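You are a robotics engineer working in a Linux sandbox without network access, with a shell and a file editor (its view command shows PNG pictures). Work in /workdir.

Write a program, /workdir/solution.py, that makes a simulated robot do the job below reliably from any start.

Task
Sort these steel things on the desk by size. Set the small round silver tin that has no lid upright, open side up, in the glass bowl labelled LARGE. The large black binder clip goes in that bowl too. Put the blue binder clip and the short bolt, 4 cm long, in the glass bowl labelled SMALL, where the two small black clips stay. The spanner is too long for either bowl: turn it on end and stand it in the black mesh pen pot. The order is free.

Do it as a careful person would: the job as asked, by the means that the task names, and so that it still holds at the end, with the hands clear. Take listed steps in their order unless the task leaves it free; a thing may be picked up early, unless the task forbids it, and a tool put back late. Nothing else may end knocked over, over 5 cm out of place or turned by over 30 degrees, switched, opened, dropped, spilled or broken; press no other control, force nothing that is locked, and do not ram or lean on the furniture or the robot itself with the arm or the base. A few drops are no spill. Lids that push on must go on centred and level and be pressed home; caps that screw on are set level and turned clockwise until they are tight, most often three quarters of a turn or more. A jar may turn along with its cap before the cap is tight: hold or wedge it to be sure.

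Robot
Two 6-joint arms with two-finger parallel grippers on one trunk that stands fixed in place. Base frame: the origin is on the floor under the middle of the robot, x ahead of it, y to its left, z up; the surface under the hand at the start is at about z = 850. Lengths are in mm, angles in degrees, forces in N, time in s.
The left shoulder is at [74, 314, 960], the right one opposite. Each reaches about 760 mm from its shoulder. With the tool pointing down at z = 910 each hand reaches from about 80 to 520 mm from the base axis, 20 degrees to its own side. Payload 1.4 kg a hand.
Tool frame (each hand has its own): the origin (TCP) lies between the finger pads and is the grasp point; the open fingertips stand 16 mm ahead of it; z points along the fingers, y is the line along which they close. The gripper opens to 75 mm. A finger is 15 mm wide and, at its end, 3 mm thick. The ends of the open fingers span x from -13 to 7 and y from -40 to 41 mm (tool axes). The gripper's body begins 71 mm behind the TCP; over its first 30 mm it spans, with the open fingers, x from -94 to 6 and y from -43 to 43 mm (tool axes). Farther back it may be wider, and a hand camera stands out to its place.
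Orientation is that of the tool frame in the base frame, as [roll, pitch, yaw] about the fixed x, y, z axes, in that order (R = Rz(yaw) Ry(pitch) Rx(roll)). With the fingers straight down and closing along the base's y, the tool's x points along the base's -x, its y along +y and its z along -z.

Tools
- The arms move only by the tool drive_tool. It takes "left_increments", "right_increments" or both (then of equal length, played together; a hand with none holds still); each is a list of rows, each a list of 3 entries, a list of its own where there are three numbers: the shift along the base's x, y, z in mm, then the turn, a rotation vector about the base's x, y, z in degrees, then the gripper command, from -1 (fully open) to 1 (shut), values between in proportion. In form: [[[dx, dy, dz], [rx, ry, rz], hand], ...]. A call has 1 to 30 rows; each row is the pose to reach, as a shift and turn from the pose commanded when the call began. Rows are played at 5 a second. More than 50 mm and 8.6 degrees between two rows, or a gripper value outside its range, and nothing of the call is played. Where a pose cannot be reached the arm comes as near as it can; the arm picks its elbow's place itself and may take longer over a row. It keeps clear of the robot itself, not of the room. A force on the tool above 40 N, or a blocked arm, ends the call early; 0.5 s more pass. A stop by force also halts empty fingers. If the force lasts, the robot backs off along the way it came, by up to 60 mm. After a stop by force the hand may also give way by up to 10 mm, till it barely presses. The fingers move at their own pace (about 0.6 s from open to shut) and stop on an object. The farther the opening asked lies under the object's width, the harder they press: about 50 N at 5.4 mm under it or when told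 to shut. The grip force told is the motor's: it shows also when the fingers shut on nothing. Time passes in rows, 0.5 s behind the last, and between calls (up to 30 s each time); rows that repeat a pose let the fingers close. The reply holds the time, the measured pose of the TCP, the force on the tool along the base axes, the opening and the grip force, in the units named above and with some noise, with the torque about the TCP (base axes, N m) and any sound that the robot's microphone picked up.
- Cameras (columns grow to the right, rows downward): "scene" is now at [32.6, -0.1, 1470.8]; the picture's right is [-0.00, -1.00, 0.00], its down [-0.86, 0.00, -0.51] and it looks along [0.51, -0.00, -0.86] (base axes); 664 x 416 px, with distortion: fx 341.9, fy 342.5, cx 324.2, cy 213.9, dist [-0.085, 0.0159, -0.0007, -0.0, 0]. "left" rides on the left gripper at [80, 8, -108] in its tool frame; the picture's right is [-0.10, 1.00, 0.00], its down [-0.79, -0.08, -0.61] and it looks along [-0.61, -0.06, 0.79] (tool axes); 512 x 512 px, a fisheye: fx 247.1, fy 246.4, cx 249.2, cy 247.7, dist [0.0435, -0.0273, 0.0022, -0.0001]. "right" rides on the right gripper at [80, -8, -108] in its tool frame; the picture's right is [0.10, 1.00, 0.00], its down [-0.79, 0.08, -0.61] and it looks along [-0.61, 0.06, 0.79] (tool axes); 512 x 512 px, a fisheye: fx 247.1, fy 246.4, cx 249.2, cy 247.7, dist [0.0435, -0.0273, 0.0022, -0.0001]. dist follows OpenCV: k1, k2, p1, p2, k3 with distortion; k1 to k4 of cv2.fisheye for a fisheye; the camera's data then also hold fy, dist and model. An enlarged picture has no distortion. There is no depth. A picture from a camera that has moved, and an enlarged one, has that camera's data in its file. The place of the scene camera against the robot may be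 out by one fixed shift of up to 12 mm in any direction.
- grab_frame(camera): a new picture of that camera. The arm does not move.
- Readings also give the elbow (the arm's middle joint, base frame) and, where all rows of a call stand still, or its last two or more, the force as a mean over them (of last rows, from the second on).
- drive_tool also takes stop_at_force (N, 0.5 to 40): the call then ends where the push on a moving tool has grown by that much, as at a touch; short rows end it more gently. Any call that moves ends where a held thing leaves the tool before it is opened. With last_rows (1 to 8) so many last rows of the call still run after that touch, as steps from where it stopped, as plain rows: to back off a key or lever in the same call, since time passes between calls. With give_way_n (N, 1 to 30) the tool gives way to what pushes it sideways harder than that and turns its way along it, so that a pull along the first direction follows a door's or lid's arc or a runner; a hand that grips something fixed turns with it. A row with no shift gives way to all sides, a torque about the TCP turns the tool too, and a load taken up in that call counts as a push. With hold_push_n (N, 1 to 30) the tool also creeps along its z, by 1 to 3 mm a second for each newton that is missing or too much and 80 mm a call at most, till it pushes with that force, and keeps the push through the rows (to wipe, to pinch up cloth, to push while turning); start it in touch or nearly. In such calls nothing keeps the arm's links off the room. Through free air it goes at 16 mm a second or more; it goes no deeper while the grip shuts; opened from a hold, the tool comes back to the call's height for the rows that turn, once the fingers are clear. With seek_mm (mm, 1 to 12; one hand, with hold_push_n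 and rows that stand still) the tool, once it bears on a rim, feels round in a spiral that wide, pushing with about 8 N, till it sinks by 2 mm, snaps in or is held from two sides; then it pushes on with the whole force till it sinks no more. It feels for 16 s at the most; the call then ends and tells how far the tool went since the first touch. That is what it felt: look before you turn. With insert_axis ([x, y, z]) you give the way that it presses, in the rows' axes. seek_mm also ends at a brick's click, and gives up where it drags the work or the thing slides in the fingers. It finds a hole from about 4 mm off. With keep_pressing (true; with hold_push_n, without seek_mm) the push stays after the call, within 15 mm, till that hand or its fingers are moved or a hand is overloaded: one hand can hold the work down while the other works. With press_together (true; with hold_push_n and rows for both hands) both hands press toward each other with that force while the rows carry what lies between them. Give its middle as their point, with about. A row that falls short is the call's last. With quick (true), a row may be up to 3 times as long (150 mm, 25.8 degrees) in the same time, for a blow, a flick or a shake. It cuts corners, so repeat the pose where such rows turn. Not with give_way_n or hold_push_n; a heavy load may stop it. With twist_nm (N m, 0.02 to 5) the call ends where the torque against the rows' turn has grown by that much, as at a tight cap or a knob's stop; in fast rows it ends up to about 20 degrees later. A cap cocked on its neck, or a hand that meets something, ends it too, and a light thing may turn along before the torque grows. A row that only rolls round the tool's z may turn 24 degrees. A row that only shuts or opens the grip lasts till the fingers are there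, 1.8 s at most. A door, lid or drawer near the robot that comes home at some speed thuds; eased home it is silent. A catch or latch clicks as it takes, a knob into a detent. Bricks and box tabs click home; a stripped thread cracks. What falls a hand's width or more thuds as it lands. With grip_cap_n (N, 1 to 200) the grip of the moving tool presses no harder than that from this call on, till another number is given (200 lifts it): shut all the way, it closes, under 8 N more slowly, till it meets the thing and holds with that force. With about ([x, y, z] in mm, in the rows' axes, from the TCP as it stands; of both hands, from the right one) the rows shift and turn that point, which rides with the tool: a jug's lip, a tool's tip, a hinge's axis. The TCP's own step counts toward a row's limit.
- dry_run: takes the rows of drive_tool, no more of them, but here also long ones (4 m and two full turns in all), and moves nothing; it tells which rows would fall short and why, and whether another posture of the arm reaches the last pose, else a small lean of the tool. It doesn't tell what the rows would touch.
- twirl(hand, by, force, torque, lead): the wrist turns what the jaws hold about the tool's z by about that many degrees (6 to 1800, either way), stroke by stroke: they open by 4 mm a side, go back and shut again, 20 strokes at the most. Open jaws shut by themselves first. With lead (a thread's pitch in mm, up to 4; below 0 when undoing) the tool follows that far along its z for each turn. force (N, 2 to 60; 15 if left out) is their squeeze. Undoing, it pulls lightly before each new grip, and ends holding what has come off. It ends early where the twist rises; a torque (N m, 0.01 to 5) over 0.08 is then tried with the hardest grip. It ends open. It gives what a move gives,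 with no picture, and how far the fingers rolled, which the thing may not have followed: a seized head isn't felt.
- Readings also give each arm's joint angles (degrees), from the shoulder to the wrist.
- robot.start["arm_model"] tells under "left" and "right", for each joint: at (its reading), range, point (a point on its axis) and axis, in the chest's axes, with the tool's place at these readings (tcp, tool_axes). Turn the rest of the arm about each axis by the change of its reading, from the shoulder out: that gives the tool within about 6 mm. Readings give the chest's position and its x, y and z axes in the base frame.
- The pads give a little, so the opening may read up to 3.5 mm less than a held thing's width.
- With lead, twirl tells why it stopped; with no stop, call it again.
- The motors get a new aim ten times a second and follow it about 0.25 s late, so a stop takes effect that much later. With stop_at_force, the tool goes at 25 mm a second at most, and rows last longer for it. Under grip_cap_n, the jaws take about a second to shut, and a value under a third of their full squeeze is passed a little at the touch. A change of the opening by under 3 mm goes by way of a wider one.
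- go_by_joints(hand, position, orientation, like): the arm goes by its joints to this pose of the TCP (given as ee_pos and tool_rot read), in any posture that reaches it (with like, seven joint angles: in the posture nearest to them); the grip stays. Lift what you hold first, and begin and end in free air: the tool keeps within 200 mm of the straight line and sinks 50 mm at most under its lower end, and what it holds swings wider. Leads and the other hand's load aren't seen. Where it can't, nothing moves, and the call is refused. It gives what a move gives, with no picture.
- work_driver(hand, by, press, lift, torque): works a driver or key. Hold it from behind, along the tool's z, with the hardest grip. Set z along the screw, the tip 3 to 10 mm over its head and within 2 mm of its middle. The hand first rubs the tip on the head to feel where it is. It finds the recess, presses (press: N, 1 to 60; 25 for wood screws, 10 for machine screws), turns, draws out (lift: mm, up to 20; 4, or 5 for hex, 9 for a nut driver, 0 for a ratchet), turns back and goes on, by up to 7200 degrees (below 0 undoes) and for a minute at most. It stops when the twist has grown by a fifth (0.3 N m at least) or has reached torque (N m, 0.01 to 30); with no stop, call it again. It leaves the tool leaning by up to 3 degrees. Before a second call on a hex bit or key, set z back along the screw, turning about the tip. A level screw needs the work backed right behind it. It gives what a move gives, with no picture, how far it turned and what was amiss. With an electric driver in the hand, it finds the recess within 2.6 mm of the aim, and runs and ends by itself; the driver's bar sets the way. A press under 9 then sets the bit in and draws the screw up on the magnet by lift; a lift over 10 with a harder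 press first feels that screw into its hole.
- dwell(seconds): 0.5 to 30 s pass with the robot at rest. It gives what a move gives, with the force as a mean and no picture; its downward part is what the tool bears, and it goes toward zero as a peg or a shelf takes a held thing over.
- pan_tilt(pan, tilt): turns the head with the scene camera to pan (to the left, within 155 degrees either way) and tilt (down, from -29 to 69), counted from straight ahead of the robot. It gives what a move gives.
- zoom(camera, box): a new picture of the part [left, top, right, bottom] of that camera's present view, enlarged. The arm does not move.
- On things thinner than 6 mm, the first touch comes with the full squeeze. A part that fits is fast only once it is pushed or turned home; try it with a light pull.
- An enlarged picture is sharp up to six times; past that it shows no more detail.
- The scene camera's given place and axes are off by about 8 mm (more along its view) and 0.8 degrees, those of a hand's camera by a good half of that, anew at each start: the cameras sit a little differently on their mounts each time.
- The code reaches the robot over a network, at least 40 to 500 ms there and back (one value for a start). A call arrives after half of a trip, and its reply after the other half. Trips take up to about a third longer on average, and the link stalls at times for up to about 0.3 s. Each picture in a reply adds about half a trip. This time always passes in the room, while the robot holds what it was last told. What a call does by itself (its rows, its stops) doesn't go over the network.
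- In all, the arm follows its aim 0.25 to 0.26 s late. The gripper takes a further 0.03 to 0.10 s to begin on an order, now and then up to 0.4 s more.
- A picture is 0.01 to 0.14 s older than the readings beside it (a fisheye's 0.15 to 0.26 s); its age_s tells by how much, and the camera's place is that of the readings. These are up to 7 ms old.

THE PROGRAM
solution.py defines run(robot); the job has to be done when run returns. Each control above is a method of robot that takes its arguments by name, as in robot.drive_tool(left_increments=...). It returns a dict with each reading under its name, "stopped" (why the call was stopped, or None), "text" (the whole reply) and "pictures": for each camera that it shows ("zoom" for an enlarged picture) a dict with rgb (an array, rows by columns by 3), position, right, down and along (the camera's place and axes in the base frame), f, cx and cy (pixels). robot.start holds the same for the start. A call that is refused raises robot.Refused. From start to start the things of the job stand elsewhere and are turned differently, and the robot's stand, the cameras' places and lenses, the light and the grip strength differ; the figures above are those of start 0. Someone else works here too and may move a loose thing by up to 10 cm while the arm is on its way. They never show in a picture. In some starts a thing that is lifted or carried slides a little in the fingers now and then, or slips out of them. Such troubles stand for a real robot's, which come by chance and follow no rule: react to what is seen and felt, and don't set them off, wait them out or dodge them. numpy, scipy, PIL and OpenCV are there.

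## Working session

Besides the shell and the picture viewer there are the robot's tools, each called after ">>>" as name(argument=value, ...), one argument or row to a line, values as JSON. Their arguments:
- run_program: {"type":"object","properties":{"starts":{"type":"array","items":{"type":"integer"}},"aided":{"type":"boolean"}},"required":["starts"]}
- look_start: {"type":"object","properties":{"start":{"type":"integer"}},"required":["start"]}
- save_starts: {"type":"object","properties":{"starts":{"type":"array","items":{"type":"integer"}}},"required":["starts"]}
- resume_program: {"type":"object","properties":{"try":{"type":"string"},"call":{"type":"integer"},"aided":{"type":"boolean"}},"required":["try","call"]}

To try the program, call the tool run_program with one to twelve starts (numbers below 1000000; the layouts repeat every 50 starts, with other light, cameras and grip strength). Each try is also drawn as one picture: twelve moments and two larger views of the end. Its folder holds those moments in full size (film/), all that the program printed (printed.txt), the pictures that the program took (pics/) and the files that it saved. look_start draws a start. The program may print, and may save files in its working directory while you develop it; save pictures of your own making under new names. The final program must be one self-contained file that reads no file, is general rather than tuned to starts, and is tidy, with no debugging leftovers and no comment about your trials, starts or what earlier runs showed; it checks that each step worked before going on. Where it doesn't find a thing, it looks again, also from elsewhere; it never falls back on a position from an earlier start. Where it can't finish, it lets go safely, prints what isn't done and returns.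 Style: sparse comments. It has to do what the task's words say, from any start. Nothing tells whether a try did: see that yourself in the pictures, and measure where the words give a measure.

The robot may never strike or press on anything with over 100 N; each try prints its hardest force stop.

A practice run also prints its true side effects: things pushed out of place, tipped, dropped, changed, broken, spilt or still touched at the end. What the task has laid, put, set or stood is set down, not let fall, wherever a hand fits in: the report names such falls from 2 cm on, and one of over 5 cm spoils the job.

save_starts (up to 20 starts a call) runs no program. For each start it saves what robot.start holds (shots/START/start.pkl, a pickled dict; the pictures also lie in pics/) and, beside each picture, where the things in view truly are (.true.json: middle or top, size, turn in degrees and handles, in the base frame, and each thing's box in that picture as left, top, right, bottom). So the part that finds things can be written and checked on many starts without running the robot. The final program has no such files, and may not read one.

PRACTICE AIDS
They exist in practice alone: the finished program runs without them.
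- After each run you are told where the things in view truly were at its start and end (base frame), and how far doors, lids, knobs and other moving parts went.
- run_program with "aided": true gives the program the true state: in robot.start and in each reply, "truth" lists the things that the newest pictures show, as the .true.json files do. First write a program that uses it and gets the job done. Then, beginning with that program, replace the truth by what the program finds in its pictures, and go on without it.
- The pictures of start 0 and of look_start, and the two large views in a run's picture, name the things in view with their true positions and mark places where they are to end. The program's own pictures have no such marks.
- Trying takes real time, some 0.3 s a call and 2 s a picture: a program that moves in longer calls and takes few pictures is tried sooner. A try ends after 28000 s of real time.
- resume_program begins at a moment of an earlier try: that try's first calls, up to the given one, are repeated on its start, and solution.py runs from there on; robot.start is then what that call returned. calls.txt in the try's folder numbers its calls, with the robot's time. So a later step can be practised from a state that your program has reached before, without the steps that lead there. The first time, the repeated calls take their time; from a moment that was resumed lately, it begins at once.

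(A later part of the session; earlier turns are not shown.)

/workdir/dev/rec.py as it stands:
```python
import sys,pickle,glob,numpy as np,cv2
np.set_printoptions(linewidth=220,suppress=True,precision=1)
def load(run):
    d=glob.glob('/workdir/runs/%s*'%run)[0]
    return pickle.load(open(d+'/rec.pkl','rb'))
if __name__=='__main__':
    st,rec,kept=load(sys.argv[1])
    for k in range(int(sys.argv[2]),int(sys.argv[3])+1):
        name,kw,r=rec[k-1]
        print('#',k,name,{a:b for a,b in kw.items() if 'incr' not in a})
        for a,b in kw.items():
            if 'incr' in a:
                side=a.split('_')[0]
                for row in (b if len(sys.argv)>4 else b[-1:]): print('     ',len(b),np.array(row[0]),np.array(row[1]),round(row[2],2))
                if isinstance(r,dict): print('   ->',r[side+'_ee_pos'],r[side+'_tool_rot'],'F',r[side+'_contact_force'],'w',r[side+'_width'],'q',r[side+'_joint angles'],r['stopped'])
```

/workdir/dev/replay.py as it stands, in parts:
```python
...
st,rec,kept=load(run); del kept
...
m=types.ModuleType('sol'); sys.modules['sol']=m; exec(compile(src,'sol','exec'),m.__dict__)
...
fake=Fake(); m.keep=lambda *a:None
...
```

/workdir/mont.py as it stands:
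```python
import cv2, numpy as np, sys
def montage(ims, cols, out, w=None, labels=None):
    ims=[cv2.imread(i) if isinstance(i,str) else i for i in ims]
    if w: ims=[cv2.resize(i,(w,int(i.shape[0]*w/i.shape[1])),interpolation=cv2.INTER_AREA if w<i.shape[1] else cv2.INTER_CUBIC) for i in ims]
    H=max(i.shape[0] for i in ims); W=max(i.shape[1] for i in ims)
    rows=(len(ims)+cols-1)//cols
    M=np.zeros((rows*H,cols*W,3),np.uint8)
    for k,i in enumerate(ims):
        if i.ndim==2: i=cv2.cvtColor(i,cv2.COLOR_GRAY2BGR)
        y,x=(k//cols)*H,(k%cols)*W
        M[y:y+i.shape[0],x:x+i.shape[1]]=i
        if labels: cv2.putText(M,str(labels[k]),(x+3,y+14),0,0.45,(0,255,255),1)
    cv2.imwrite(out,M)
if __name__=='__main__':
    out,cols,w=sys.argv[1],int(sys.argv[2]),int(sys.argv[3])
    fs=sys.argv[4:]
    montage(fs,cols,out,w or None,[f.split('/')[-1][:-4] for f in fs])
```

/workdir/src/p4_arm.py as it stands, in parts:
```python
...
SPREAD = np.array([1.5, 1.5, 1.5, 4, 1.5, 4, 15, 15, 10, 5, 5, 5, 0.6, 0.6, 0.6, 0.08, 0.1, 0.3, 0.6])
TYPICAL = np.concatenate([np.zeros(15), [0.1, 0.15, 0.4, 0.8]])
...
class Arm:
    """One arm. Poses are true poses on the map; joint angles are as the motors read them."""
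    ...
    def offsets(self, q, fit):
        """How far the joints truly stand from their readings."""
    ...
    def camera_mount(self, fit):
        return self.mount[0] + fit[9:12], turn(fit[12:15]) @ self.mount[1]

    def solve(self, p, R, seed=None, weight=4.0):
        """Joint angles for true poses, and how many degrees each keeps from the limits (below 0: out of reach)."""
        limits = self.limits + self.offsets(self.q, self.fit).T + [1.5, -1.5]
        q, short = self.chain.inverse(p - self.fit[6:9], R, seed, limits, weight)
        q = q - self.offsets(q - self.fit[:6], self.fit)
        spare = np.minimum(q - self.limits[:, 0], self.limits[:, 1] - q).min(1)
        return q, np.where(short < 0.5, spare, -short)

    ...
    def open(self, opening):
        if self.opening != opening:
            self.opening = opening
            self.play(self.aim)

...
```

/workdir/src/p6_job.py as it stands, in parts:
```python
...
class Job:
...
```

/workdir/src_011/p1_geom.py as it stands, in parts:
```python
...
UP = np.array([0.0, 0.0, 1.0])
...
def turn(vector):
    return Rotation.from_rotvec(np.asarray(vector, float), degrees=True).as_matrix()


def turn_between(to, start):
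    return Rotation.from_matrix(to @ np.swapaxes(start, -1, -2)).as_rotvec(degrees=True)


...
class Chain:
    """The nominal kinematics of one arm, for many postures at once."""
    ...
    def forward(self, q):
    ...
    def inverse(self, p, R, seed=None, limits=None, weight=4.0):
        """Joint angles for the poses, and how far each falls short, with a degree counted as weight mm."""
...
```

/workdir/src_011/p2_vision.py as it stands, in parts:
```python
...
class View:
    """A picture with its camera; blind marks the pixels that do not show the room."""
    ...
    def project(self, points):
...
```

```bash
cd /workdir; python3 - <<'E'
import numpy as np
np.set_printoptions(linewidth=200,suppress=True,precision=1)
for run,side in (('018_start22',0),('015_start103',1),('015_start103',0)):
    a=np.load('/workdir/dev/aims/%s.npy'%run); print(run,side)
    last=None
    for r in a:
        if r[1]==side and r[6]>(73 if run[2]=='8' else 82) and r[2]>0 and not 276<r[0]<303:
            if last is None or np.abs(r[9:15]-last).max()>3: print(int(r[0]),int(r[2]),r[9:15],'lag',(r[9:15]-r[3:9])[3].round(1),'pitch sum',(r[10]+r[12]-180+r[11]+90).round()); last=r[9:15]
E
grep -n refit runs/018_start22/dev.txt | cut -c1-200 | sed -n '7,40p'
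```

```text
018_start22 0
3 9 [-0.1 21.9 68.3 84.  89.7 -0.4] lag -2.5 pitch sum 84.0
36 17 [23.7 34.2 41.9 77.7 94.5 10.4] lag -0.4 pitch sum 64.0
173 14 [-8.1 43.6 32.7 76.9 94.  56.7] lag -1.1 pitch sum 63.0
174 5 [-7.7 48.  32.8 76.9 94.7 56.8] lag -2.6 pitch sum 68.0
178 8 [-7.6 55.9 34.9 75.4 95.1 56.5] lag -4.2 pitch sum 76.0
181 2 [-7.6 58.3 31.1 73.6 95.1 57.5] lag -8.3 pitch sum 73.0
185 2 [-7.7 57.3 34.6 76.4 95.2 57.8] lag -11.1 pitch sum 78.0
187 2 [-7.7 57.6 37.7 76.3 95.2 57.6] lag -5.7 pitch sum 82.0
202 8 [-7.6 49.8 30.7 76.3 95.5 57.4] lag -2.6 pitch sum 67.0
203 28 [  9.7  50.1  32.2  75.7  93.2 -54.5] lag -0.2 pitch sum 68.0
204 4 [ 11.6  50.5  31.4  75.   92.8 -67.4] lag -0.5 pitch sum 67.0
211 2 [ 11.9  54.8  30.3  73.5  92.4 -67.6] lag -2.7 pitch sum 69.0
214 1 [ 12.   53.8  33.5  75.8  92.8 -67.7] lag -2.1 pitch sum 73.0
227 6 [ 11.9  57.2  31.7  73.4  92.5 -67.2] lag -2.1 pitch sum 72.0
229 1 [ 12.   54.   31.9  73.5  92.5 -67.6] lag 0.3 pitch sum 69.0
231 20 [  2.3  42.2  38.8  74.1 104.2  40.7] lag -0.1 pitch sum 65.0
303 1 [  4.2  54.1  32.7  76.   58.9 -71.3] lag -2.5 pitch sum 73.0
304 7 [  4.   47.6  30.5  75.6  58.8 -68.5] lag 1.4 pitch sum 64.0
397 24 [ 45.5  44.7  30.6  76.   83.5 -43.5] lag 1.0 pitch sum 61.0
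398 5 [ 45.7  49.6  30.4  77.   83.  -43.9] lag 1.4 pitch sum 67.0
402 8 [ 45.6  56.1  35.1  75.   82.7 -43.7] lag -0.5 pitch sum 76.0
405 2 [ 45.8  58.6  30.9  74.9  82.7 -43. ] lag -0.8 pitch sum 74.0
408 2 [ 46.2  57.6  34.5  75.1  83.  -42.5] lag 0.1 pitch sum 77.0
411 2 [ 46.3  60.8  32.7  74.8  82.7 -42.9] lag 0.9 pitch sum 78.0
451 21 [-50.3   4.6  76.8  78.3  86.7  -3.4] lag 0.2 pitch sum 70.0
015_start103 1
1 9 [-39.   23.5  66.   86.   90.8 -39.1] lag -0.4 pitch sum 86.0
28 16 [ 24.9  38.7  50.6  83.8 114.4  76.2] lag 0.4 pitch sum 83.0
31 3 [ 24.8  38.1  45.8  85.  114.4  75.7] lag -1.4 pitch sum 79.0
68 17 [ -3.6  37.9  43.6  83.8 113.7  94.8] lag -2.8 pitch sum 75.0
69 5 [ -3.4  42.5  44.9  83.5 114.   96.9] lag -3.9 pitch sum 81.0
73 7 [ -3.4  49.3  48.   83.3 113.9  99. ] lag -3.1 pitch sum 91.0
76 2 [ -3.   51.7  43.7  82.9 114.6  99.9] lag -4.6 pitch sum 88.0
80 1 [ -2.9  50.8  46.9  83.3 114.4  99.4] lag -4.2 pitch sum 91.0
81 2 [ -2.9  50.9  50.1  83.4 114.4  99.5] lag -1.2 pitch sum 94.0
92 5 [ -2.9  49.4  42.7  82.9 114.3  99. ] lag -3.5 pitch sum 85.0
99 2 [ -3.   48.6  37.7  81.6 114.4  98.8] lag -5.9 pitch sum 78.0
101 7 [ -2.9  48.5  31.3  80.7 114.4  97.6] lag -3.8 pitch sum 71.0
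111 18 [-10.7  43.9  33.1  80.3  69.  -70.4] lag -3.6 pitch sum 67.0
112 5 [-10.6  49.1  32.6  80.2  68.2 -72.3] lag -6.3 pitch sum 72.0
477 17 [27.  37.9 43.  84.3 98.1 88. ] lag -2.2 pitch sum 75.0
478 5 [27.1 43.1 43.5 84.4 98.6 88.5] lag -3.1 pitch sum 81.0
507 2 [27.6 44.7 48.9 83.6 99.  88.4] lag -0.3 pitch sum 87.0
508 2 [27.5 45.3 44.5 84.3 99.1 88.4] lag -2.5 pitch sum 84.0
509 6 [27.5 44.5 40.5 84.3 99.1 88.5] lag -2.2 pitch sum 79.0
519 25 [ 42.4  42.9  34.5  83.4  84.8 -70. ] lag -3.1 pitch sum 71.0
520 6 [ 42.5  48.1  34.3  83.2  83.6 -75.3] lag -4.3 pitch sum 76.0
544 21 [ 42.5  34.3  32.8  84.4  83.8 -94.1] lag -1.7 pitch sum 62.0
015_start103 0
3 9 [ 0.1 22.2 68.  85.  89.6 -0. ] lag -1.4 pitch sum 85.0
306 6 [ 22.6  33.2  55.6  83.8 101.  -75.4] lag -2.6 pitch sum 83.0
315 22 [ 21.8  35.1  50.   83.1 100.2 -59.5] lag -3.5 pitch sum 78.0
316 5 [ 21.9  40.9  50.1  82.6 100.3 -58.8] lag -4.9 pitch sum 84.0
465 12 [  2.8  46.6  32.5  78.6 111.3  66.5] lag -4.2 pitch sum 68.0
466 3 [  2.6  45.8  38.   79.8 111.8  67.2] lag -2.3 pitch sum 74.0
25:#34          refit 6 25 [-0.7  0.1 -1.7 -2.7 -2.3 -1.4 -9.1  6.6  4.9  1.4 -1.9  4.  -0.2 -0.3 -0.4  0.1  0.1  0.6  0.6]
30:#38          refit 1 2 [ 0.   0.5  0.3  3.   1.2 -2.1 13.7  8.5  4.9 -2.   0.5 -0.6  0.2  0.1 -0.1  0.1  0.2  0.4  0.8]
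33:#41          refit 2 3 [-0.4  0.4 -0.   3.6  1.4 -2.4 20.3 12.8  5.   4.3  1.3 -0.3 -0.2 -0.  -0.1  0.1  0.2  0.4  0.8]
36:#46          refit 3 6 [-0.5  0.4 -0.2  4.7  1.  -2.5 24.4 13.3 -1.9  2.7  3.1 -2.1  0.1  0.1 -0.2  0.   0.1  0.4  0.8]
39:#51          refit 4 14 [  0.8  -1.5   0.1   6.    1.7  -1.4  35.    8.7 -11.4   2.7   3.3  -0.9  -0.2   0.   -0.1   0.1   0.1   0.4   0.6]
42:#54          refit 5 16 [ 0.8 -0.3 -1.   5.9  1.7 -1.4 31.4  5.8 -9.   2.9  3.9 -4.  -0.2  0.1 -0.2  0.1  0.1  0.4  0.8]
45:#54          refit 5 18 [ 0.7 -0.6 -0.9  5.9  1.6 -1.4 30.6  7.3 -6.1  3.3  3.2 -0.  -0.2  0.  -0.3  0.1  0.1  0.5  1.1]
47:#57          refit 6 26 [ 0.3  0.5 -1.7  6.1  1.5 -1.6 27.2  8.3 -6.3  3.3  3.2 -0.1 -0.1  0.  -0.3  0.1  0.1  0.5  1.2]
59:#69          refit 7 25 [-0.7  0.5 -1.2 -3.1 -2.5 -1.3 -9.7  7.7  7.   2.1 -2.2  3.3 -0.3 -0.5 -0.3  0.1  0.1  0.4  0.2]
65:#73          refit 8 34 [ -0.9   0.7  -0.9  -3.2  -2.7  -1.4 -10.4   6.2   7.5   2.3  -2.3   3.4  -0.4  -0.6  -0.3   0.    0.1   0.4  -0.1]
80:#89          refit 9 39 [ -1.    1.3  -1.1  -3.   -2.7  -1.4 -10.5   6.1   7.6   1.9  -2.4   3.3  -0.4  -0.4  -0.2  -0.    0.1   0.5   0.2]
86:#93          refit 10 37 [ -0.9   1.4  -1.2  -3.   -2.7  -1.4 -10.9   6.3   7.8   2.   -2.4   3.3  -0.4  -0.5  -0.2  -0.    0.1   0.4   0.1]
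96:#109          refit 11 40 [ -0.8   1.3  -0.9  -3.2  -2.6  -1.4 -10.3   6.9   8.4   2.   -2.3   3.5  -0.4  -0.5  -0.3   0.    0.1   0.5   0.1]
108:#121          refit 12 41 [-0.8  1.  -0.9 -3.2 -2.6 -1.4 -9.7  6.8  7.5  2.1 -2.3  3.4 -0.3 -0.5 -0.2  0.   0.1  0.5  0.1]
114:#125          refit 13 43 [-0.8  0.9 -1.  -2.9 -2.6 -1.3 -9.3  6.8  6.1  2.2 -2.3  3.5 -0.3 -0.6 -0.2  0.   0.1  0.5  0.1]
131:#143          refit 14 47 [-0.8  1.4 -1.3 -2.8 -2.6 -1.4 -9.9  6.7  6.5  2.1 -2.4  3.4 -0.4 -0.5 -0.3 -0.   0.   0.5  0.1]
137:#147          refit 15 47 [-0.8  1.4 -1.1 -2.8 -2.6 -1.4 -9.7  6.6  6.5  2.  -2.4  3.4 -0.4 -0.5 -0.2 -0.   0.   0.5  0.1]
147:#164          refit 16 53 [-0.8  1.3 -0.9 -2.9 -2.6 -1.4 -9.5  6.9  7.1  2.1 -2.3  3.6 -0.4 -0.5 -0.3 -0.   0.   0.5  0.1]
158:#176          refit 7 29 [-0.1  0.1 -2.5  7.1  1.4 -2.1 26.7 12.5 -9.6  2.7  3.1  1.  -0.2  0.1 -0.2  0.1  0.1  0.4  1. ]
164:#180          refit 8 34 [-0.1  0.6 -2.5  7.   1.5 -2.2 25.8 12.8 -8.4  2.9  2.9  1.2 -0.3  0.  -0.2  0.   0.1  0.3  1.1]
183:#206          refit 9 65 [ -0.4   0.3  -3.4   8.1   1.2  -1.9  26.1  13.9 -13.    2.6   3.3   1.4  -0.2   0.   -0.6   0.1   0.1   0.3   1.1]
189:#210          refit 10 69 [ -0.5   0.3  -3.2   8.    1.2  -1.8  25.   13.7 -11.7   2.6   3.6   1.5  -0.1  -0.   -0.8   0.1   0.1   0.    1.2]
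201:#234          refit 11 77 [ -0.2   0.6  -3.1   7.8   1.4  -1.6  25.6  12.3 -11.2   2.9   3.4   0.9  -0.2  -0.1  -0.8   0.1   0.1   0.1   1.3]
211:#246          refit 12 94 [ -0.1   1.2  -5.    8.7   1.4  -1.7  25.5  11.  -15.8   3.    3.4  -0.4  -0.1  -0.1  -0.5   0.    0.1   0.5   1.3]
217:#250          refit 13 111 [  0.1   2.3  -4.7   8.1   1.4  -1.6  23.3   8.9 -11.9   3.5   3.4  -1.2  -0.1  -0.1  -0.5  -0.    0.1   0.3   1.6]
223:#255          refit 14 122 [  0.2   2.3  -5.5   8.4   1.5  -1.5  23.3   8.4 -13.    3.6   3.4  -0.8  -0.1  -0.1  -0.5   0.    0.1   0.5   1.3]
229:#259          refit 15 135 [  0.4   3.1  -5.2   8.    1.5  -1.4  21.7   6.8 -10.    3.9   3.4  -1.3  -0.1  -0.1  -0.5  -0.    0.1   0.4   1.4]
247:#279          refit 16 151 [  0.1   1.7  -6.4   9.4   1.4  -1.6  24.4   9.7 -17.4   2.9   3.5   1.4  -0.1  -0.1  -0.5   0.    0.2   0.6   0.6]
253:#283          refit 17 154 [  0.1   1.4  -6.5   9.6   1.4  -1.6  25.1  10.1 -17.9   2.6   3.4   2.4  -0.1  -0.1  -0.5   0.    0.2   0.6   0.5]
266:#308          refit 18 157 [  0.3   1.8  -6.5   9.5   1.4  -1.5  24.7   8.7 -16.9   2.9   3.4   1.7  -0.1  -0.1  -0.5   0.    0.2   0.5   0.7]
274:#323          refit 19 170 [  0.3   1.7  -5.7   9.4   1.5  -1.6  24.7   8.7 -15.3   2.7   3.3   2.6  -0.1  -0.   -0.3   0.    0.1   0.3   0.7]
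280:#328          refit 20 168 [  0.3   1.8  -6.2   9.7   1.5  -1.6  25.    8.5 -16.3   2.8   3.3   2.4  -0.1  -0.1  -0.3   0.    0.1   0.3   0.7]
286:#332          refit 21 172 [  0.4   1.6  -5.    8.8   1.5  -1.5  24.1   8.  -13.2   3.1   3.4   2.3  -0.1  -0.1  -0.3   0.    0.1   0.3   0.7]
307:#357          refit 22 187 [  0.4   1.6  -5.6   9.2   1.5  -1.5  24.6   8.3 -15.7   2.6   3.3   2.6  -0.1  -0.1  -0.4   0.    0.1   0.6   0.7]
```

```bash
cd /workdir; mkdir -p dev/sight; cat > dev/hook_sight.py <<'E'
_finish=m.Job.finish
_look=m.Arm.look
def look(self):
    n=len(self.sightings); v=_look(self)
    if len(self.sightings)>n: self.__dict__.setdefault('meta',[]).append((fake.n,None if self.load is None else self.load.kind,self.aim.copy(),self.desk.error.copy()))
    out={}
    for side,a in JOB[0].arms.items():
        tips=None if a.tips is None else ({k:v for k,v in vars(a.tips[0]).items() if k not in('rgb','bright','blind')},a.tips[1],a.tips[2])
        out[side]=dict(sightings=a.sightings,tips=tips,mount=a.mount,fit=a.fit,meta=getattr(a,'meta',[]),model=st['arm_model'][side],chest=st['chest position'])
    pickle.dump(out,open('/workdir/dev/sight/%s.pkl'%run,'wb'))
    return v
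m.Arm.look=look
JOB=[]; _init=m.Job.__init__
def init(self,r): _init(self,r); JOB.append(self)
m.Job.__init__=init
E
export HOOK=/workdir/dev/hook_sight.py OMP_NUM_THREADS=1 OPENBLAS_NUM_THREADS=1
time (printf '%s\n' 018_start22 018_start25 015_start103 016_start108 018_start20 018_start21 018_start23 018_start24 016_start112 017_start115 | xargs -P2 -I{} sh -c 'python3 dev/replay.py {} 2>&1 | tail -1')
```

```text
replayed 374
replayed 453
replayed 516
replayed 578
replayed 378
replayed 418
replayed 346
replayed 345
replayed 505
replayed 609
real	6m50.888s
user	12m57.875s
sys	0m16.240s
```

```bash
cd /workdir; cat > dev/sight.py <<'E'
from lib import *
def arm_of(run,side):
    d=pickle.load(open('/workdir/dev/sight/%s.pkl'%run,'rb'))[side]
    a=Arm.__new__(Arm); a.chain=Chain(d['model'],np.array(d['chest'])); a.mount=d['mount']; a.fit=d['fit']; a.sightings=d['sightings']; a.meta=d['meta']; a.tips=None
    if d['tips']:
        v=View.__new__(View); v.__dict__.update(d['tips'][0]); a.tips=(v,*d['tips'][1:])
    return a
if __name__=='__main__':
  for spec in sys.argv[1:]:
    run,side=spec.split(':'); a=arm_of(run,side); eye,ax=a.camera_mount(a.fit); print(spec,a.fit)
    for (q,e,A,W),meta in zip(a.sightings,a.meta):
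        p,R,piv,axes=a.chain.forward(q); Rt=A@ax.T; pt=e-Rt@eye; Y=turn(q[0]*UP)
        qt=a.chain.inverse(pt-[5,5,0],Rt,q)[0][0]
        print('%4d'%meta[0],q.round(0),'dp',pt-p[0],'rot(arm)',Y.T@turn_between(Rt,R[0]),'rot(tool)',R[0].T@turn_between(Rt,R[0]),'dq',qt-q,meta[1] or '')
E
python3 dev/sight.py 018_start22:right 015_start103:left 015_start103:right
```

```text
018_start22:right [  0.4   0.2  -4.8   9.9   1.5  -1.4  28.5   6.8 -21.    2.9   3.3   2.4  -0.1  -0.1  -0.4   0.1   0.    0.3   0.7]
  38 [24. 34. 42. 78. 95. 10.] dp [  6.8  -4.3 -12.3] rot(arm) [-2.   6.6  1. ] rot(tool) [ 2.5  6.1 -2.3] dq [ -0.5   8.7 -13.1  10.3   1.3  -2.2] 
  41 [ 25.  30.  64.  55.  94. -75.] dp [ 10.   -1.9 -15.8] rot(arm) [-2.3  6.9  1. ] rot(tool) [-6.1  3.2 -2.6] dq [ -0.4   7.5 -10.4   9.6   1.4  -2.3] 
  46 [25. 40. 51. 60. 80. 74.] dp [  7.9  -5.1 -19.8] rot(arm) [-2.   6.5  1.1] rot(tool) [ 6.8  0.7 -0.8] dq [ -0.8   9.4 -14.9  12.4   1.   -2.6] 
  51 [14. 39. 49. 62. 86. -4.] dp [  4.5   2.  -15. ] rot(arm) [-2.1  6.6  1.2] rot(tool) [ 0.7  6.8 -1.6] dq [  0.3  10.7 -17.3  13.3   1.4  -1.7] 
  54 [ 12.   9.  94.  46. 111.  89.] dp [  6.5   4.8 -16.6] rot(arm) [-1.8  6.9  1.4] rot(tool) [ 5.6 -0.7 -4.5] dq [ 0.4  5.8 -6.1  6.5  1.1 -1.9] 
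  57 [13. 44. 40. 65. 86. -4.] dp [  3.1  -0.9 -15.6] rot(arm) [-2.2  6.3  0.7] rot(tool) [ 1.1  6.5 -1.3] dq [  0.1  14.7 -26.   17.4   1.7  -1.6] 
 176 [-8. 48. 34. 76. 95. 57.] dp [ -2.   10.3 -14.8] rot(arm) [-1.7  6.4  1.2] rot(tool) [ 5.8  2.5 -2.2] dq [  1.    9.1 -15.   11.6   1.4  -0.7] 
 180 [-8. 56. 35. 75. 95. 56.] dp [-2.7 10.4 -9.8] rot(arm) [-1.6  5.9  1.4] rot(tool) [ 5.5  2.2 -2.2] dq [  1.   13.8 -25.4  12.9   1.4  -0.7] 
 206 [ 12.  50.  31.  75.  93. -67.] dp [ -0.3   0.8 -17.7] rot(arm) [-1.8  6.7  0.9] rot(tool) [-5.6  3.7 -1.9] dq [  0.2  13.3 -22.8  13.    1.4  -1.4] blue clip
 210 [ 12.  53.  33.  75.  92. -67.] dp [ -0.3   0.2 -14. ] rot(arm) [-1.7  6.6  1.2] rot(tool) [-5.6  3.7 -1.9] dq [  0.1  14.1 -24.9  12.7   1.3  -1.6] blue clip
 234 [  2.  40.  48.  68. 104.  41.] dp [  1.9   7.6 -12.4] rot(arm) [-2.   6.7  1.3] rot(tool) [ 4.9  3.7 -3.6] dq [  1.   10.3 -16.8  12.9   1.7  -1.1] 
 246 [17. 50. 31. 64. 85. 26.] dp [ -0.4  -3.9 -21.8] rot(arm) [-2.2  6.5  0.7] rot(tool) [ 4.2  5.4 -1.3] dq [ -0.1  12.7 -22.   15.5   1.5  -1.8] 
 250 [17. 56. 35. 62. 85. 25.] dp [ -1.8  -4.6 -16.5] rot(arm) [-2.2  6.2  0.8] rot(tool) [ 4.   5.1 -1.2] dq [ -0.1  12.3 -22.   15.6   1.6  -1.7] 
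 255 [16. 51. 32. 62. 81. 28.] dp [ -1.4  -0.3 -22.9] rot(arm) [-2.4  6.4  1. ] rot(tool) [ 4.4  5.2 -1.2] dq [  0.3  12.6 -21.9  15.5   1.6  -1.8] 
 259 [16. 57. 33. 61. 81. 27.] dp [ -4.1  -1.6 -18.3] rot(arm) [-2.4  6.1  0.9] rot(tool) [ 4.3  4.9 -1. ] dq [  0.3  11.  -19.3  14.3   1.8  -1.6] 
 279 [  4.  50.  31.  76.  58. -69.] dp [ -1.5   6.  -18.1] rot(arm) [-2.   5.1  1.2] rot(tool) [-4.5  3.2  1.2] dq [  0.7  10.2 -17.3  12.2   1.7  -1.1] bolt
 283 [  4.  50.  36.  76.  57. -71.] dp [  0.7   5.9 -13.6] rot(arm) [-1.8  5.3  1. ] rot(tool) [-4.5  3.1  1.6] dq [  0.7   9.3 -15.7  11.5   1.7  -0.6] bolt
 308 [  9.  39.  52.  58. 112.  91.] dp [  4.6   4.5 -22. ] rot(arm) [-1.6  7.4  1. ] rot(tool) [ 6.2 -0.9 -4.4] dq [  0.3  10.  -15.7  12.5   1.   -1.5] 
 323 [  5.  47.  37.  47.  86. -40.] dp [  5.2   4.8 -23.3] rot(arm) [-2.4  6.8 -0. ] rot(tool) [-3.2  6.4 -1.3] dq [  0.6  16.6 -30.   20.    2.1  -1.3] 
 328 [ 13.  42.  46.  63.  89. -42.] dp [  4.2   0.6 -14.8] rot(arm) [-1.9  6.4  1. ] rot(tool) [-3.4  5.6 -1.6] dq [  0.1  10.7 -17.7  13.3   1.3  -1.6] 
 332 [ 13.  39.  65.  48.  89. -42.] dp [  5.2   0.8 -13.1] rot(arm) [-1.9  6.2  1. ] rot(tool) [-3.3  5.4 -1.6] dq [  0.1   7.2 -10.9   9.9   1.3  -1.6] 
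 357 [  4.  52.  33.  53.  73. -55.] dp [  0.1   7.6 -23.6] rot(arm) [-2.3  6.3  0.5] rot(tool) [-4.6  4.9 -0. ] dq [  0.9  13.7 -24.5  17.    2.   -1.2] bolt
 361 [  3.  51.  43.  46.  72. -55.] dp [  3.1   7.8 -22.1] rot(arm) [-2.3  6.4  0.6] rot(tool) [-4.7  4.9  0.1] dq [  0.9  16.1 -29.4  19.9   2.   -1.2] bolt
 387 [ 1. 47. 40. 54. 98. 65.] dp [  1.2   9.8 -23. ] rot(arm) [-2.   6.9  1.1] rot(tool) [ 6.3  2.  -3.1] dq [  0.9  14.6 -26.1  17.9   1.5  -1.3] 
 400 [ 46.  50.  30.  77.  83. -44.] dp [ 10.2 -15.9 -14.9] rot(arm) [-2.1  6.4  1.2] rot(tool) [-3.5  5.8 -1.1] dq [ -1.5   7.6 -12.   10.7   1.1  -3.3] 
 404 [ 46.  57.  34.  75.  83. -44.] dp [  9.9 -15.6 -10.7] rot(arm) [-1.9  6.4  1.5] rot(tool) [-3.5  5.8 -1.1] dq [ -1.4   9.2 -15.6  12.7   1.4  -3.2] 
015_start103:left [-0.5  0.1 -0.1  3.1 -1.   3.4 -2.6 13.4  2.1 -1.6  3.6  1.4  0.2  0.3 -0.2  0.  -0.   0.6  0.3]
  16 [ 34.  38.  40.  73. 111. -13.] dp [-12.   19.4  -6.7] rot(arm) [1.9 3.3 2.9] rot(tool) [ 1.5  4.  -2.3] dq [-1.  -2.3  3.8  2.6 -1.1  3. ] 
  19 [ 34.  36.  59.  57.  98. -79.] dp [-14.   23.8 -11.1] rot(arm) [2.5 3.5 3. ] rot(tool) [ 4.1  0.1 -3.2] dq [-1.  -2.7  4.9  1.8 -1.2  2.8] 
  24 [18. 46. 39. 67. 82. 68.] dp [-13.2  16.7  -7.2] rot(arm) [1.  4.8 2.8] rot(tool) [-3.5  2.  -4. ] dq [-1.  -3.6  7.   0.8 -1.   2.5] 
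  27 [ 19.  42.  46.  65.  87. -11.] dp [-15.3  18.1  -6.4] rot(arm) [1.  5.1 3.3] rot(tool) [ 1.4  4.3 -4.2] dq [-1.4 -1.8  3.4  2.9 -1.3  2.7] 
  30 [ 25.  39.  50.  84. 114.  76.] dp [-12.4  19.5  -3.2] rot(arm) [1.1 2.6 3.4] rot(tool) [-3.5  1.6 -2.2] dq [-1.2 -2.9  5.2  1.2 -1.   2.5] 
  35 [14. 44. 47. 53. 97. 54.] dp [-12.8  15.5 -10.3] rot(arm) [-0.5  5.4  2.4] rot(tool) [-3.4  3.7 -3.1] dq [-1.3 -1.4  3.   3.2 -1.9  2.6] 
  71 [ -3.  43.  45.  84. 114.  97.] dp [-13.5  14.1  -5.8] rot(arm) [-1.9  2.2  3.5] rot(tool) [-3.8  0.6 -2.4] dq [-1.7 -2.3  4.7  0.8 -1.3  2.2] 
  75 [ -3.  50.  48.  84. 114.  99.] dp [-14.3  14.9  -4.4] rot(arm) [-1.3  2.4  3.6] rot(tool) [-3.9  0.5 -2.3] dq [-1.7 -2.   4.5  0.8 -1.1  2. ] 
 114 [-11.  49.  32.  80.  68. -72.] dp [-19.6   9.5  -9.5] rot(arm) [-3.8  4.2  3.4] rot(tool) [ 3.5  0.2 -5.5] dq [-1.6 -3.3  7.4  0.2 -1.4  2.5] 
 118 [-11.  47.  54.  71.  68. -72.] dp [-20.    6.6  -5.6] rot(arm) [-3.   5.3  3.5] rot(tool) [ 4.1  0.9 -5.6] dq [-1.1 -0.5  2.   3.5 -0.6  2.7] 
 133 [17. 50. 34. 62. 97. 11.] dp [-17.6  18.  -10.1] rot(arm) [-0.5  4.6  2.7] rot(tool) [ 0.2  4.2 -3.4] dq [-1.4 -5.4 10.7 -1.4 -1.8  2.6] tin
 137 [17. 53. 33. 63. 98. 11.] dp [-18.   18.   -8.6] rot(arm) [-0.4  4.5  2.7] rot(tool) [ 0.1  4.1 -3.3] dq [-1.4 -5.8 11.2 -1.6 -1.7  2.6] tin
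 155 [14. 45. 44. 53. 97. 54.] dp [-13.6  14.4 -10.6] rot(arm) [-0.4  5.1  2.4] rot(tool) [-3.3  3.5 -3. ] dq [-1.  -2.   4.   2.6 -1.5  2.7] 
 167 [ 16.   6. 100.  41.  76. -28.] dp [-17.6  17.6  -6.4] rot(arm) [-0.1  5.   2.9] rot(tool) [ 2.1  2.5 -4.8] dq [-1.9 -2.1  2.6  3.3 -1.7  2.3] 
 171 [ 16.   9. 110.  28.  76. -29.] dp [-17.6  18.   -6.1] rot(arm) [0.2 5.1 2.9] rot(tool) [ 2.1  2.7 -4.7] dq [-1.8 -1.9  2.3  3.5 -1.5  2.2] 
 210 [  3.  28.  73.  73.  82. 106.] dp [-12.   17.7  -3.5] rot(arm) [-0.9  5.   3.8] rot(tool) [-4.3 -0.3 -4.6] dq [-2.  -0.7  1.6  3.7 -1.2  1.9] 
 214 [  3.  28.  87.  58.  82. 106.] dp [-12.9  17.3  -2.8] rot(arm) [-0.7  4.9  3.9] rot(tool) [-4.2 -0.6 -4.7] dq [-1.8 -0.8  1.5  3.8 -0.9  2.2] 
 233 [18. 49. 34. 68. 99. -9.] dp [-17.5  18.4  -8.3] rot(arm) [0.2 4.6 3.1] rot(tool) [ 1.4  4.2 -3.3] dq [-1.3 -4.4  8.3  0.2 -1.5  2.8] large clip
 237 [ 18.  50.  40.  64. 100.  -9.] dp [-17.3  18.4  -7.6] rot(arm) [0.2 4.4 3.1] rot(tool) [ 1.5  4.  -3.2] dq [-1.3 -3.8  7.4  0.4 -1.5  2.6] large clip
 261 [15. 45. 44. 53. 97. 53.] dp [-12.6  14.5 -10.4] rot(arm) [-0.2  5.4  2.5] rot(tool) [-3.6  3.6 -3.1] dq [-1.1 -1.1  2.3  3.8 -1.5  2.7] 
 480 [27. 43. 44. 84. 99. 89.] dp [-9.6 20.7 -2.7] rot(arm) [1.8 2.8 3.6] rot(tool) [-3.6  0.7 -3.2] dq [-1.2 -3.1  5.6  1.  -0.9  2.5] 
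 484 [27. 45. 58. 76. 99. 89.] dp [-11.5  20.5  -1.6] rot(arm) [2.2 2.5 3.7] rot(tool) [-3.7  0.7 -3.2] dq [-1.1 -2.6  4.9  1.3 -0.7  2.7] 
 522 [ 42.  48.  34.  84.  84. -75.] dp [-11.8  23.5  -5.2] rot(arm) [3.9 1.6 3.5] rot(tool) [ 3.6  0.6 -4.1] dq [-0.6 -3.8  7.4  0.1 -0.6  3.2] 
 526 [ 42.  49.  51.  76.  83. -75.] dp [-14.8  24.8  -2.4] rot(arm) [4.2 1.5 3.6] rot(tool) [ 4.   0.1 -4.1] dq [-0.6 -2.9  5.8  1.1 -1.   3. ] 
015_start103:right [ 0.1 -0.2 -1.1  5.4 -0.3 -6.8  3.2 12.3 -5.9  1.1  3.8 -1.  -0.  -0.5 -0.   0.1 -0.   0.2  1.2]
  40 [ 32.  32.  49.  69. 111. -13.] dp [-7.7  1.6 -9.1] rot(arm) [-2.5  7.8  5.7] rot(tool) [-1.8  4.7 -8.6] dq [ 1.   2.1 -2.3  5.9  0.  -5.7] 
  43 [ 23.  33.  61.  58. 101. -60.] dp [ -7.4   9.3 -12.1] rot(arm) [-2.5  7.   6.4] rot(tool) [-5.3  2.1 -8.1] dq [ 1.3  2.  -1.9  5.8  0.  -5.8] 
  48 [18. 48. 38. 66. 81. 76.] dp [-18.7   4.3 -17.9] rot(arm) [-2.6  4.1  6.6] rot(tool) [ 4.8  2.1 -6.3] dq [ 0.8 -0.3  2.4  3.1 -0.2 -6.4] 
  53 [ 4. 44. 42. 66. 84. -7.] dp [-14.9   8.8 -12.1] rot(arm) [-2.4  4.4  6.6] rot(tool) [-1.6  4.9 -6.4] dq [ 1.  -0.7  2.7  3.  -0.2 -6.1] 
  56 [  9.   7.  97.  45. 113.  93.] dp [-18.   10.6 -15.1] rot(arm) [-2.7  7.4  5.9] rot(tool) [ 4.3  0.5 -8.8] dq [ 1.3  0.2  0.3  4.6  0.1 -5.7] 
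  59 [  3.  44.  41.  78. 112.  68.] dp [-20.1  11.7  -9.2] rot(arm) [-0.9  7.7  6.5] rot(tool) [ 4.   2.7 -8.9] dq [ 1.   0.4  0.4  4.8 -0.5 -5.9] 
 273 [ 22.  35.  61.  81. 100. -72.] dp [-8.2  8.  -4.4] rot(arm) [0.3 6.3 6.5] rot(tool) [-5.   0.9 -7.5] dq [ 1.1  1.3 -0.9  5.  -0.4 -5.5] 
 277 [ 22.  35.  76.  66. 100. -73.] dp [-9.2  7.  -4.1] rot(arm) [0.7 6.3 6.8] rot(tool) [-5.1  0.5 -7.7] dq [ 0.9  1.  -0.6  4.9 -0.8 -6. ] 
 318 [ 22.  41.  50.  83. 100. -59.] dp [-6.7  7.4 -5.1] rot(arm) [-0.1  6.2  6.6] rot(tool) [-4.6  2.  -7.6] dq [ 1.   1.7 -1.7  5.1 -0.4 -5.7] 
 322 [ 22.  42.  66.  75. 100. -58.] dp [-8.8  7.7 -2.6] rot(arm) [1.2 6.1 7. ] rot(tool) [-4.6  1.7 -7.9] dq [ 1.1  1.1 -0.6  4.6 -0.8 -6. ] 
 341 [  9.  30.  69.  38. 109.  29.] dp [-14.2   9.  -15.3] rot(arm) [-3.7  7.6  5.6] rot(tool) [ 1.5  5.  -8.7] dq [ 1.2  1.  -0.9  5.6 -0.1 -6.1] blue clip
 345 [  9.  30.  76.  31. 109.  29.] dp [-14.8   8.7 -15.2] rot(arm) [-3.7  7.5  5.7] rot(tool) [ 1.3  4.9 -8.7] dq [ 1.1  0.7 -0.4  5.3 -0.2 -6.1] blue clip
 367 [  3.  43.  42.  78. 112.  67.] dp [-19.9  12.1  -9. ] rot(arm) [-0.9  7.6  6.5] rot(tool) [ 4.   2.8 -8.8] dq [ 1.   0.4  0.3  4.8 -0.5 -5.9] 
 378 [19. 25. 74. 52. 89.  3.] dp [-11.3   2.4 -10. ] rot(arm) [-2.9  5.   6.1] rot(tool) [-0.2  5.1 -6.7] dq [ 1.   1.1 -0.7  4.7  0.3 -5.8] 
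 382 [19. 26. 87. 37. 89.  3.] dp [-11.5   1.8 -10. ] rot(arm) [-3.1  4.6  6.2] rot(tool) [-0.2  4.8 -6.8] dq [ 1.   0.8 -0.2  4.2  0.3 -6. ] 
 419 [18. 23. 76. 53. 84. -8.] dp [-10.6   2.5  -9.5] rot(arm) [-2.9  4.3  6.1] rot(tool) [-1.   4.9 -6.3] dq [ 1.1  0.9 -0.4  4.5  0.4 -5.8] 
 423 [18. 25. 89. 37. 84. -8.] dp [-11.2   3.   -9.8] rot(arm) [-3.   3.9  6.3] rot(tool) [-1.1  4.6 -6.5] dq [ 1.1  0.6  0.1  3.9  0.3 -6. ] 
 443 [ 5. 49. 32. 72. 82. 15.] dp [-20.2   8.1 -12.6] rot(arm) [-2.5  4.1  6.5] rot(tool) [ 0.6  5.1 -6.3] dq [ 1.1 -3.1  7.2  0.9  0.  -6. ] bolt
 447 [ 5. 53. 33. 72. 81. 15.] dp [-21.4   7.9 -11.4] rot(arm) [-1.9  3.9  6.7] rot(tool) [ 0.5  4.9 -6.3] dq [ 1.  -3.6  8.3  0.1 -0.2 -6. ] bolt
 468 [  3.  46.  38.  80. 112.  67.] dp [-21.5  12.1 -10.7] rot(arm) [-0.8  7.5  6.4] rot(tool) [ 3.8  2.7 -8.7] dq [ 1.  -1.1  3.5  2.9 -0.5 -5.8] 
```

```bash
cd /workdir; cat > dev/models.py <<'E'
from sight import *
def torque(a,q):
    return a.offsets(q,np.concatenate([np.zeros(15),np.ones(4)]))
class A:
    spread=SPREAD; typical=TYPICAL
    def poses(s,a,q,f): return a.poses(q,f)
class B(A):
    "share of the turn's effect on the position taken back"
    def __init__(s,b0,bs): s.spread=np.append(SPREAD,bs); s.typical=np.append(TYPICAL,b0)
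    def poses(s,a,q,f):
        p,R=a.poses(q,f[:19]); p0=a.chain.forward(q+f[:6]*[0,0,0,1,1,1])[0]-a.chain.forward(q)[0]
        return p-f[19]*p0,R
class C(A):
    "position from its own joint errors"
    def __init__(s,z=1.0): s.spread=np.concatenate([SPREAD,z*np.ones(5),[0.08,0.1,0.3,0.6]]); s.typical=np.concatenate([TYPICAL,np.zeros(5),TYPICAL[15:]])
    def poses(s,a,q,f):
        t=torque(a,q); R=a.chain.forward(q+f[:6]+t*np.pad(f[15:19],1))[1]
        p=a.chain.forward(q+np.append(f[19:24],0)+t*np.pad(f[24:28],1))[0]
        return p+f[6:9],R
class D(A):
    "damped joint correction toward the read position"
    def __init__(s,lam,b0=1.0,bs=0.01,w=200): s.lam=lam; s.w=w; s.spread=np.append(SPREAD,bs); s.typical=np.append(TYPICAL,b0)
    def joints(s,a,q,f):
        at,tool,piv,axes=a.chain.forward(q); J=np.concatenate([np.cross(axes,at[:,None]-piv),s.w*axes],2)
        e=np.einsum('j,njk->nk',f[:6]*[0,0,0,1,1,1],J); e[:,3:]=0
        step=np.linalg.solve(J@J.transpose(0,2,1)+s.lam**2*np.eye(6),J@e[...,None])[...,0]
        return q+a.offsets(q,f[:19])-f[19]*step
    def poses(s,a,q,f):
        p,R=a.chain.forward(s.joints(a,q,f))[:2]; return p+f[6:9],R
def fit(m,a,n,x0,tips=True):
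    q,eyes,axes,w=(np.array(p) for p in zip(*a.sightings[:n]))
    def misfit(x):
        f=m.typical+x*m.spread; (p,R),(eye,mount)=m.poses(a,q,f),a.camera_mount(f)
        parts=[(w@np.hstack([p+R@eye-eyes,turn_between(R@mount,axes)])[...,None]).ravel(),x]
        if a.tips is not None:
            v,px,pts=a.tips; v.eye,v.axes=eye,mount; parts.append((v.project(pts)-px).ravel()/1.5)
        return np.concatenate(parts)
    r=least_squares(misfit,x0,loss='soft_l1',f_scale=2.5); return r.x,r.cost
def tcp_error(m,a,k,f):
    q,e,Ax,W=a.sightings[k]; (p,),(R,)=m.poses(a,q,f); eye,mount=a.camera_mount(f); Rt=Ax@mount.T
    return e-Rt@eye-p
def evaluate(m,name,verbose=False):
    costs,errs,last=[],[],[]
    for f in sorted(glob.glob('/workdir/dev/sight/*.pkl')):
        for side in('left','right'):
            a=arm_of(f.split('/')[-1][:-4],side); x=np.zeros(len(m.spread)); E=[]
            for n in range(6,len(a.sightings),3):
                x,_=fit(m,a,n,x); ff=m.typical+x*m.spread
                E+=[np.linalg.norm(tcp_error(m,a,k,ff)[:2]) for k in range(n,min(n+3,len(a.sightings)))]
            x,c=fit(m,a,len(a.sightings),x); costs.append(c); errs+=E; last.append((m.typical+x*m.spread))
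            if verbose: print(f[-15:-4],side,round(c),np.round(np.max(E),1),last[-1])
    print(name,'cost',round(sum(costs)),np.round(costs).astype(int).tolist(),'err',np.percentile(errs,(50,90,98,100)).round(2).tolist(),flush=True)
if __name__=='__main__':
    for spec in sys.argv[1:]: evaluate(eval(spec),spec,spec.endswith(' '))
E
export OMP_NUM_THREADS=1 OPENBLAS_NUM_THREADS=1; time ( (python3 dev/models.py 'A()' 'B(0.5,0.5) ' 'C()' > /tmp/m1.txt &  python3 dev/models.py 'D(10)' 'D(20)' 'D(40)' > /tmp/m2.txt; wait) ); cat /tmp/m1.txt /tmp/m2.txt
```

```text
A() cost 1534 [126, 87, 96, 139, 66, 68, 68, 51, 60, 70, 59, 58, 50, 212, 43, 41, 52, 47, 68, 72] err [1.83, 3.65, 5.34, 7.26]
15_start103 left 124 6.3 [-0.5 -0.6 -0.3  3.3 -1.   3.5 -3.2 13.8 -0.2 -1.4  3.5  1.6  0.2  0.2 -0.   0.1  0.1  0.5  0.3  0.2]
15_start103 right 85 5.3 [ 0.1  0.2 -0.7  5.1 -0.4 -6.6  4.7 12.4 -3.3  0.8  3.9 -1.  -0.  -0.4 -0.2  0.1 -0.1  0.3  1.2 -0.1]
16_start108 left 88 4.3 [ -0.6   2.5  -2.3  -3.5  -0.6   5.  -42.2  -1.5   6.   -0.6   2.6   2.9   0.2   0.   -0.1  -0.   -0.2   0.7   0.9   0.3]
16_start108 right 128 7.2 [ 0.9  1.4 -1.8  3.8  1.7  1.8 -5.9 -2.   0.9 -1.  -4.4  0.1  0.2  0.2 -0.1 -0.  -0.   0.5  1.1 -0.3]
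16_start112 left 65 3.4 [ 0.2  0.4 -1.8 -3.7 -1.5  0.8 -9.6 -5.   2.5 -0.5  6.3 -4.5  0.1 -0.1 -0.5  0.1  0.1  0.4  0.9  0.1]
16_start112 right 67 2.5 [-0.6  0.9 -0.9  2.4  1.4  2.4  7.8 -4.1  2.3 -2.7  1.   1.9  0.1 -0.3 -0.2  0.  -0.   0.5  0.4 -0.1]
17_start115 left 68 3.0 [ 0.5  1.1 -1.6  3.3  0.6 -1.5 -8.4  8.9  2.8  5.   0.7 -5.5 -0.1 -0.1 -0.3  0.   0.   0.6  0.5 -0. ]
17_start115 right 52 3.8 [ -0.1  -0.5  -0.3   1.9   0.8   0.3 -14.7   7.6   3.1  -1.4  -2.2  -1.3   0.2  -0.2  -0.2   0.1   0.    0.5   0.8   0. ]
018_start20 left 60 2.9 [ -0.4  -0.6  -0.2   1.4  -0.5  -2.5 -10.6   6.    3.5   5.7   3.2   2.7   0.1   0.8  -0.    0.1   0.1   0.6   1.    0.1]
018_start20 right 70 5.4 [  0.5   0.2  -0.9  -1.2   0.9   2.7 -21.7   5.1   2.9  -4.2   5.6   4.1  -0.3  -0.3  -0.2   0.    0.1   0.4   1.    0.1]
018_start21 left 58 2.3 [  0.8  -1.    0.2  -0.9   1.8   1.8 -24.7  -4.6   4.    1.    0.8  -1.9  -0.5   0.1  -0.4   0.1   0.1   0.4   0.8  -0.2]
018_start21 right 58 4.6 [ -0.4   0.3  -1.2   2.3  -0.8   1.2 -17.6  -6.8   3.2  -4.5   1.3   7.7   0.5  -0.2  -0.    0.    0.2   0.5   1.    0.2]
018_start22 left 50 2.3 [-0.8  1.7 -1.2 -2.8 -2.6 -1.4 -9.2  6.4  7.3  2.  -2.4  3.6 -0.4 -0.5 -0.3 -0.   0.   0.5  0.1  0.1]
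018_start22 right 199 6.7 [  0.4   2.   -4.1   8.6   1.5  -1.3  29.2   9.1 -10.7   2.6   3.3   2.5  -0.1  -0.1  -0.5   0.   -0.1   0.7   0.7  -0.2]
018_start23 left 44 3.2 [ -0.9  -0.2  -0.6  -1.4  -0.    0.2 -17.5  -3.7   4.1  -1.3  -2.9   3.8  -0.2  -0.3  -0.1   0.1   0.1   0.4   0.1   0.1]
018_start23 right 42 2.1 [ 0.8 -1.4  0.2 -0.8 -0.6  0.3 -7.1 -5.  -1.5 -2.  -1.3  0.2  0.3  0.  -0.2  0.1  0.   0.5  0.7  0. ]
018_start24 left 52 4.2 [  0.2   0.6  -0.9  -1.7  -0.4  -1.3 -19.1   8.8   6.1  -4.6   1.3   4.6   0.1  -0.3  -0.7   0.    0.1   0.1   0.5  -0.2]
018_start24 right 48 2.9 [ 0.5 -0.1 -0.3  0.1  1.2 -2.7 -7.5  7.5  7.5  2.5 -7.6 -2.  -0.2 -0.4 -0.2  0.1  0.1  0.6  1.4 -0.1]
018_start25 left 67 4.8 [-0.4  0.8 -1.8  4.4 -1.3  3.1  0.8  1.3 -0.1  7.2  7.5 -0.3 -0.2 -0.2 -0.3  0.   0.1  0.3  0.6 -0.1]
018_start25 right 72 2.9 [-1.3  0.2 -0.6  1.  -3.5  0.6 -9.3 -6.3  1.6 -2.6  0.7 -3.5  0.4 -0.8 -0.1  0.   0.1  0.4  0.1 -0.1]
B(0.5,0.5)  cost 1498 [124, 85, 88, 128, 65, 67, 68, 52, 60, 70, 58, 58, 50, 199, 44, 42, 52, 48, 67, 72] err [1.81, 3.39, 5.32, 7.18]
C() cost 1548 [116, 109, 97, 137, 67, 69, 73, 50, 63, 74, 58, 55, 48, 203, 43, 40, 53, 46, 74, 73] err [1.93, 3.84, 5.62, 7.46]
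D(10) cost 2229 [150, 178, 110, 170, 123, 112, 104, 76, 67, 78, 86, 74, 70, 327, 49, 46, 64, 65, 134, 148] err [2.28, 4.78, 7.0, 7.64]
D(20) cost 2350 [146, 215, 109, 186, 115, 114, 107, 78, 67, 77, 84, 78, 66, 402, 48, 46, 61, 66, 135, 150] err [2.32, 5.0, 8.06, 12.75]
D(40) cost 2364 [140, 233, 114, 185, 109, 116, 108, 79, 68, 75, 83, 80, 62, 409, 45, 46, 58, 68, 134, 152] err [2.31, 5.03, 9.14, 11.46]
real	0m35.872s
user	1m6.932s
sys	0m0.143s
```

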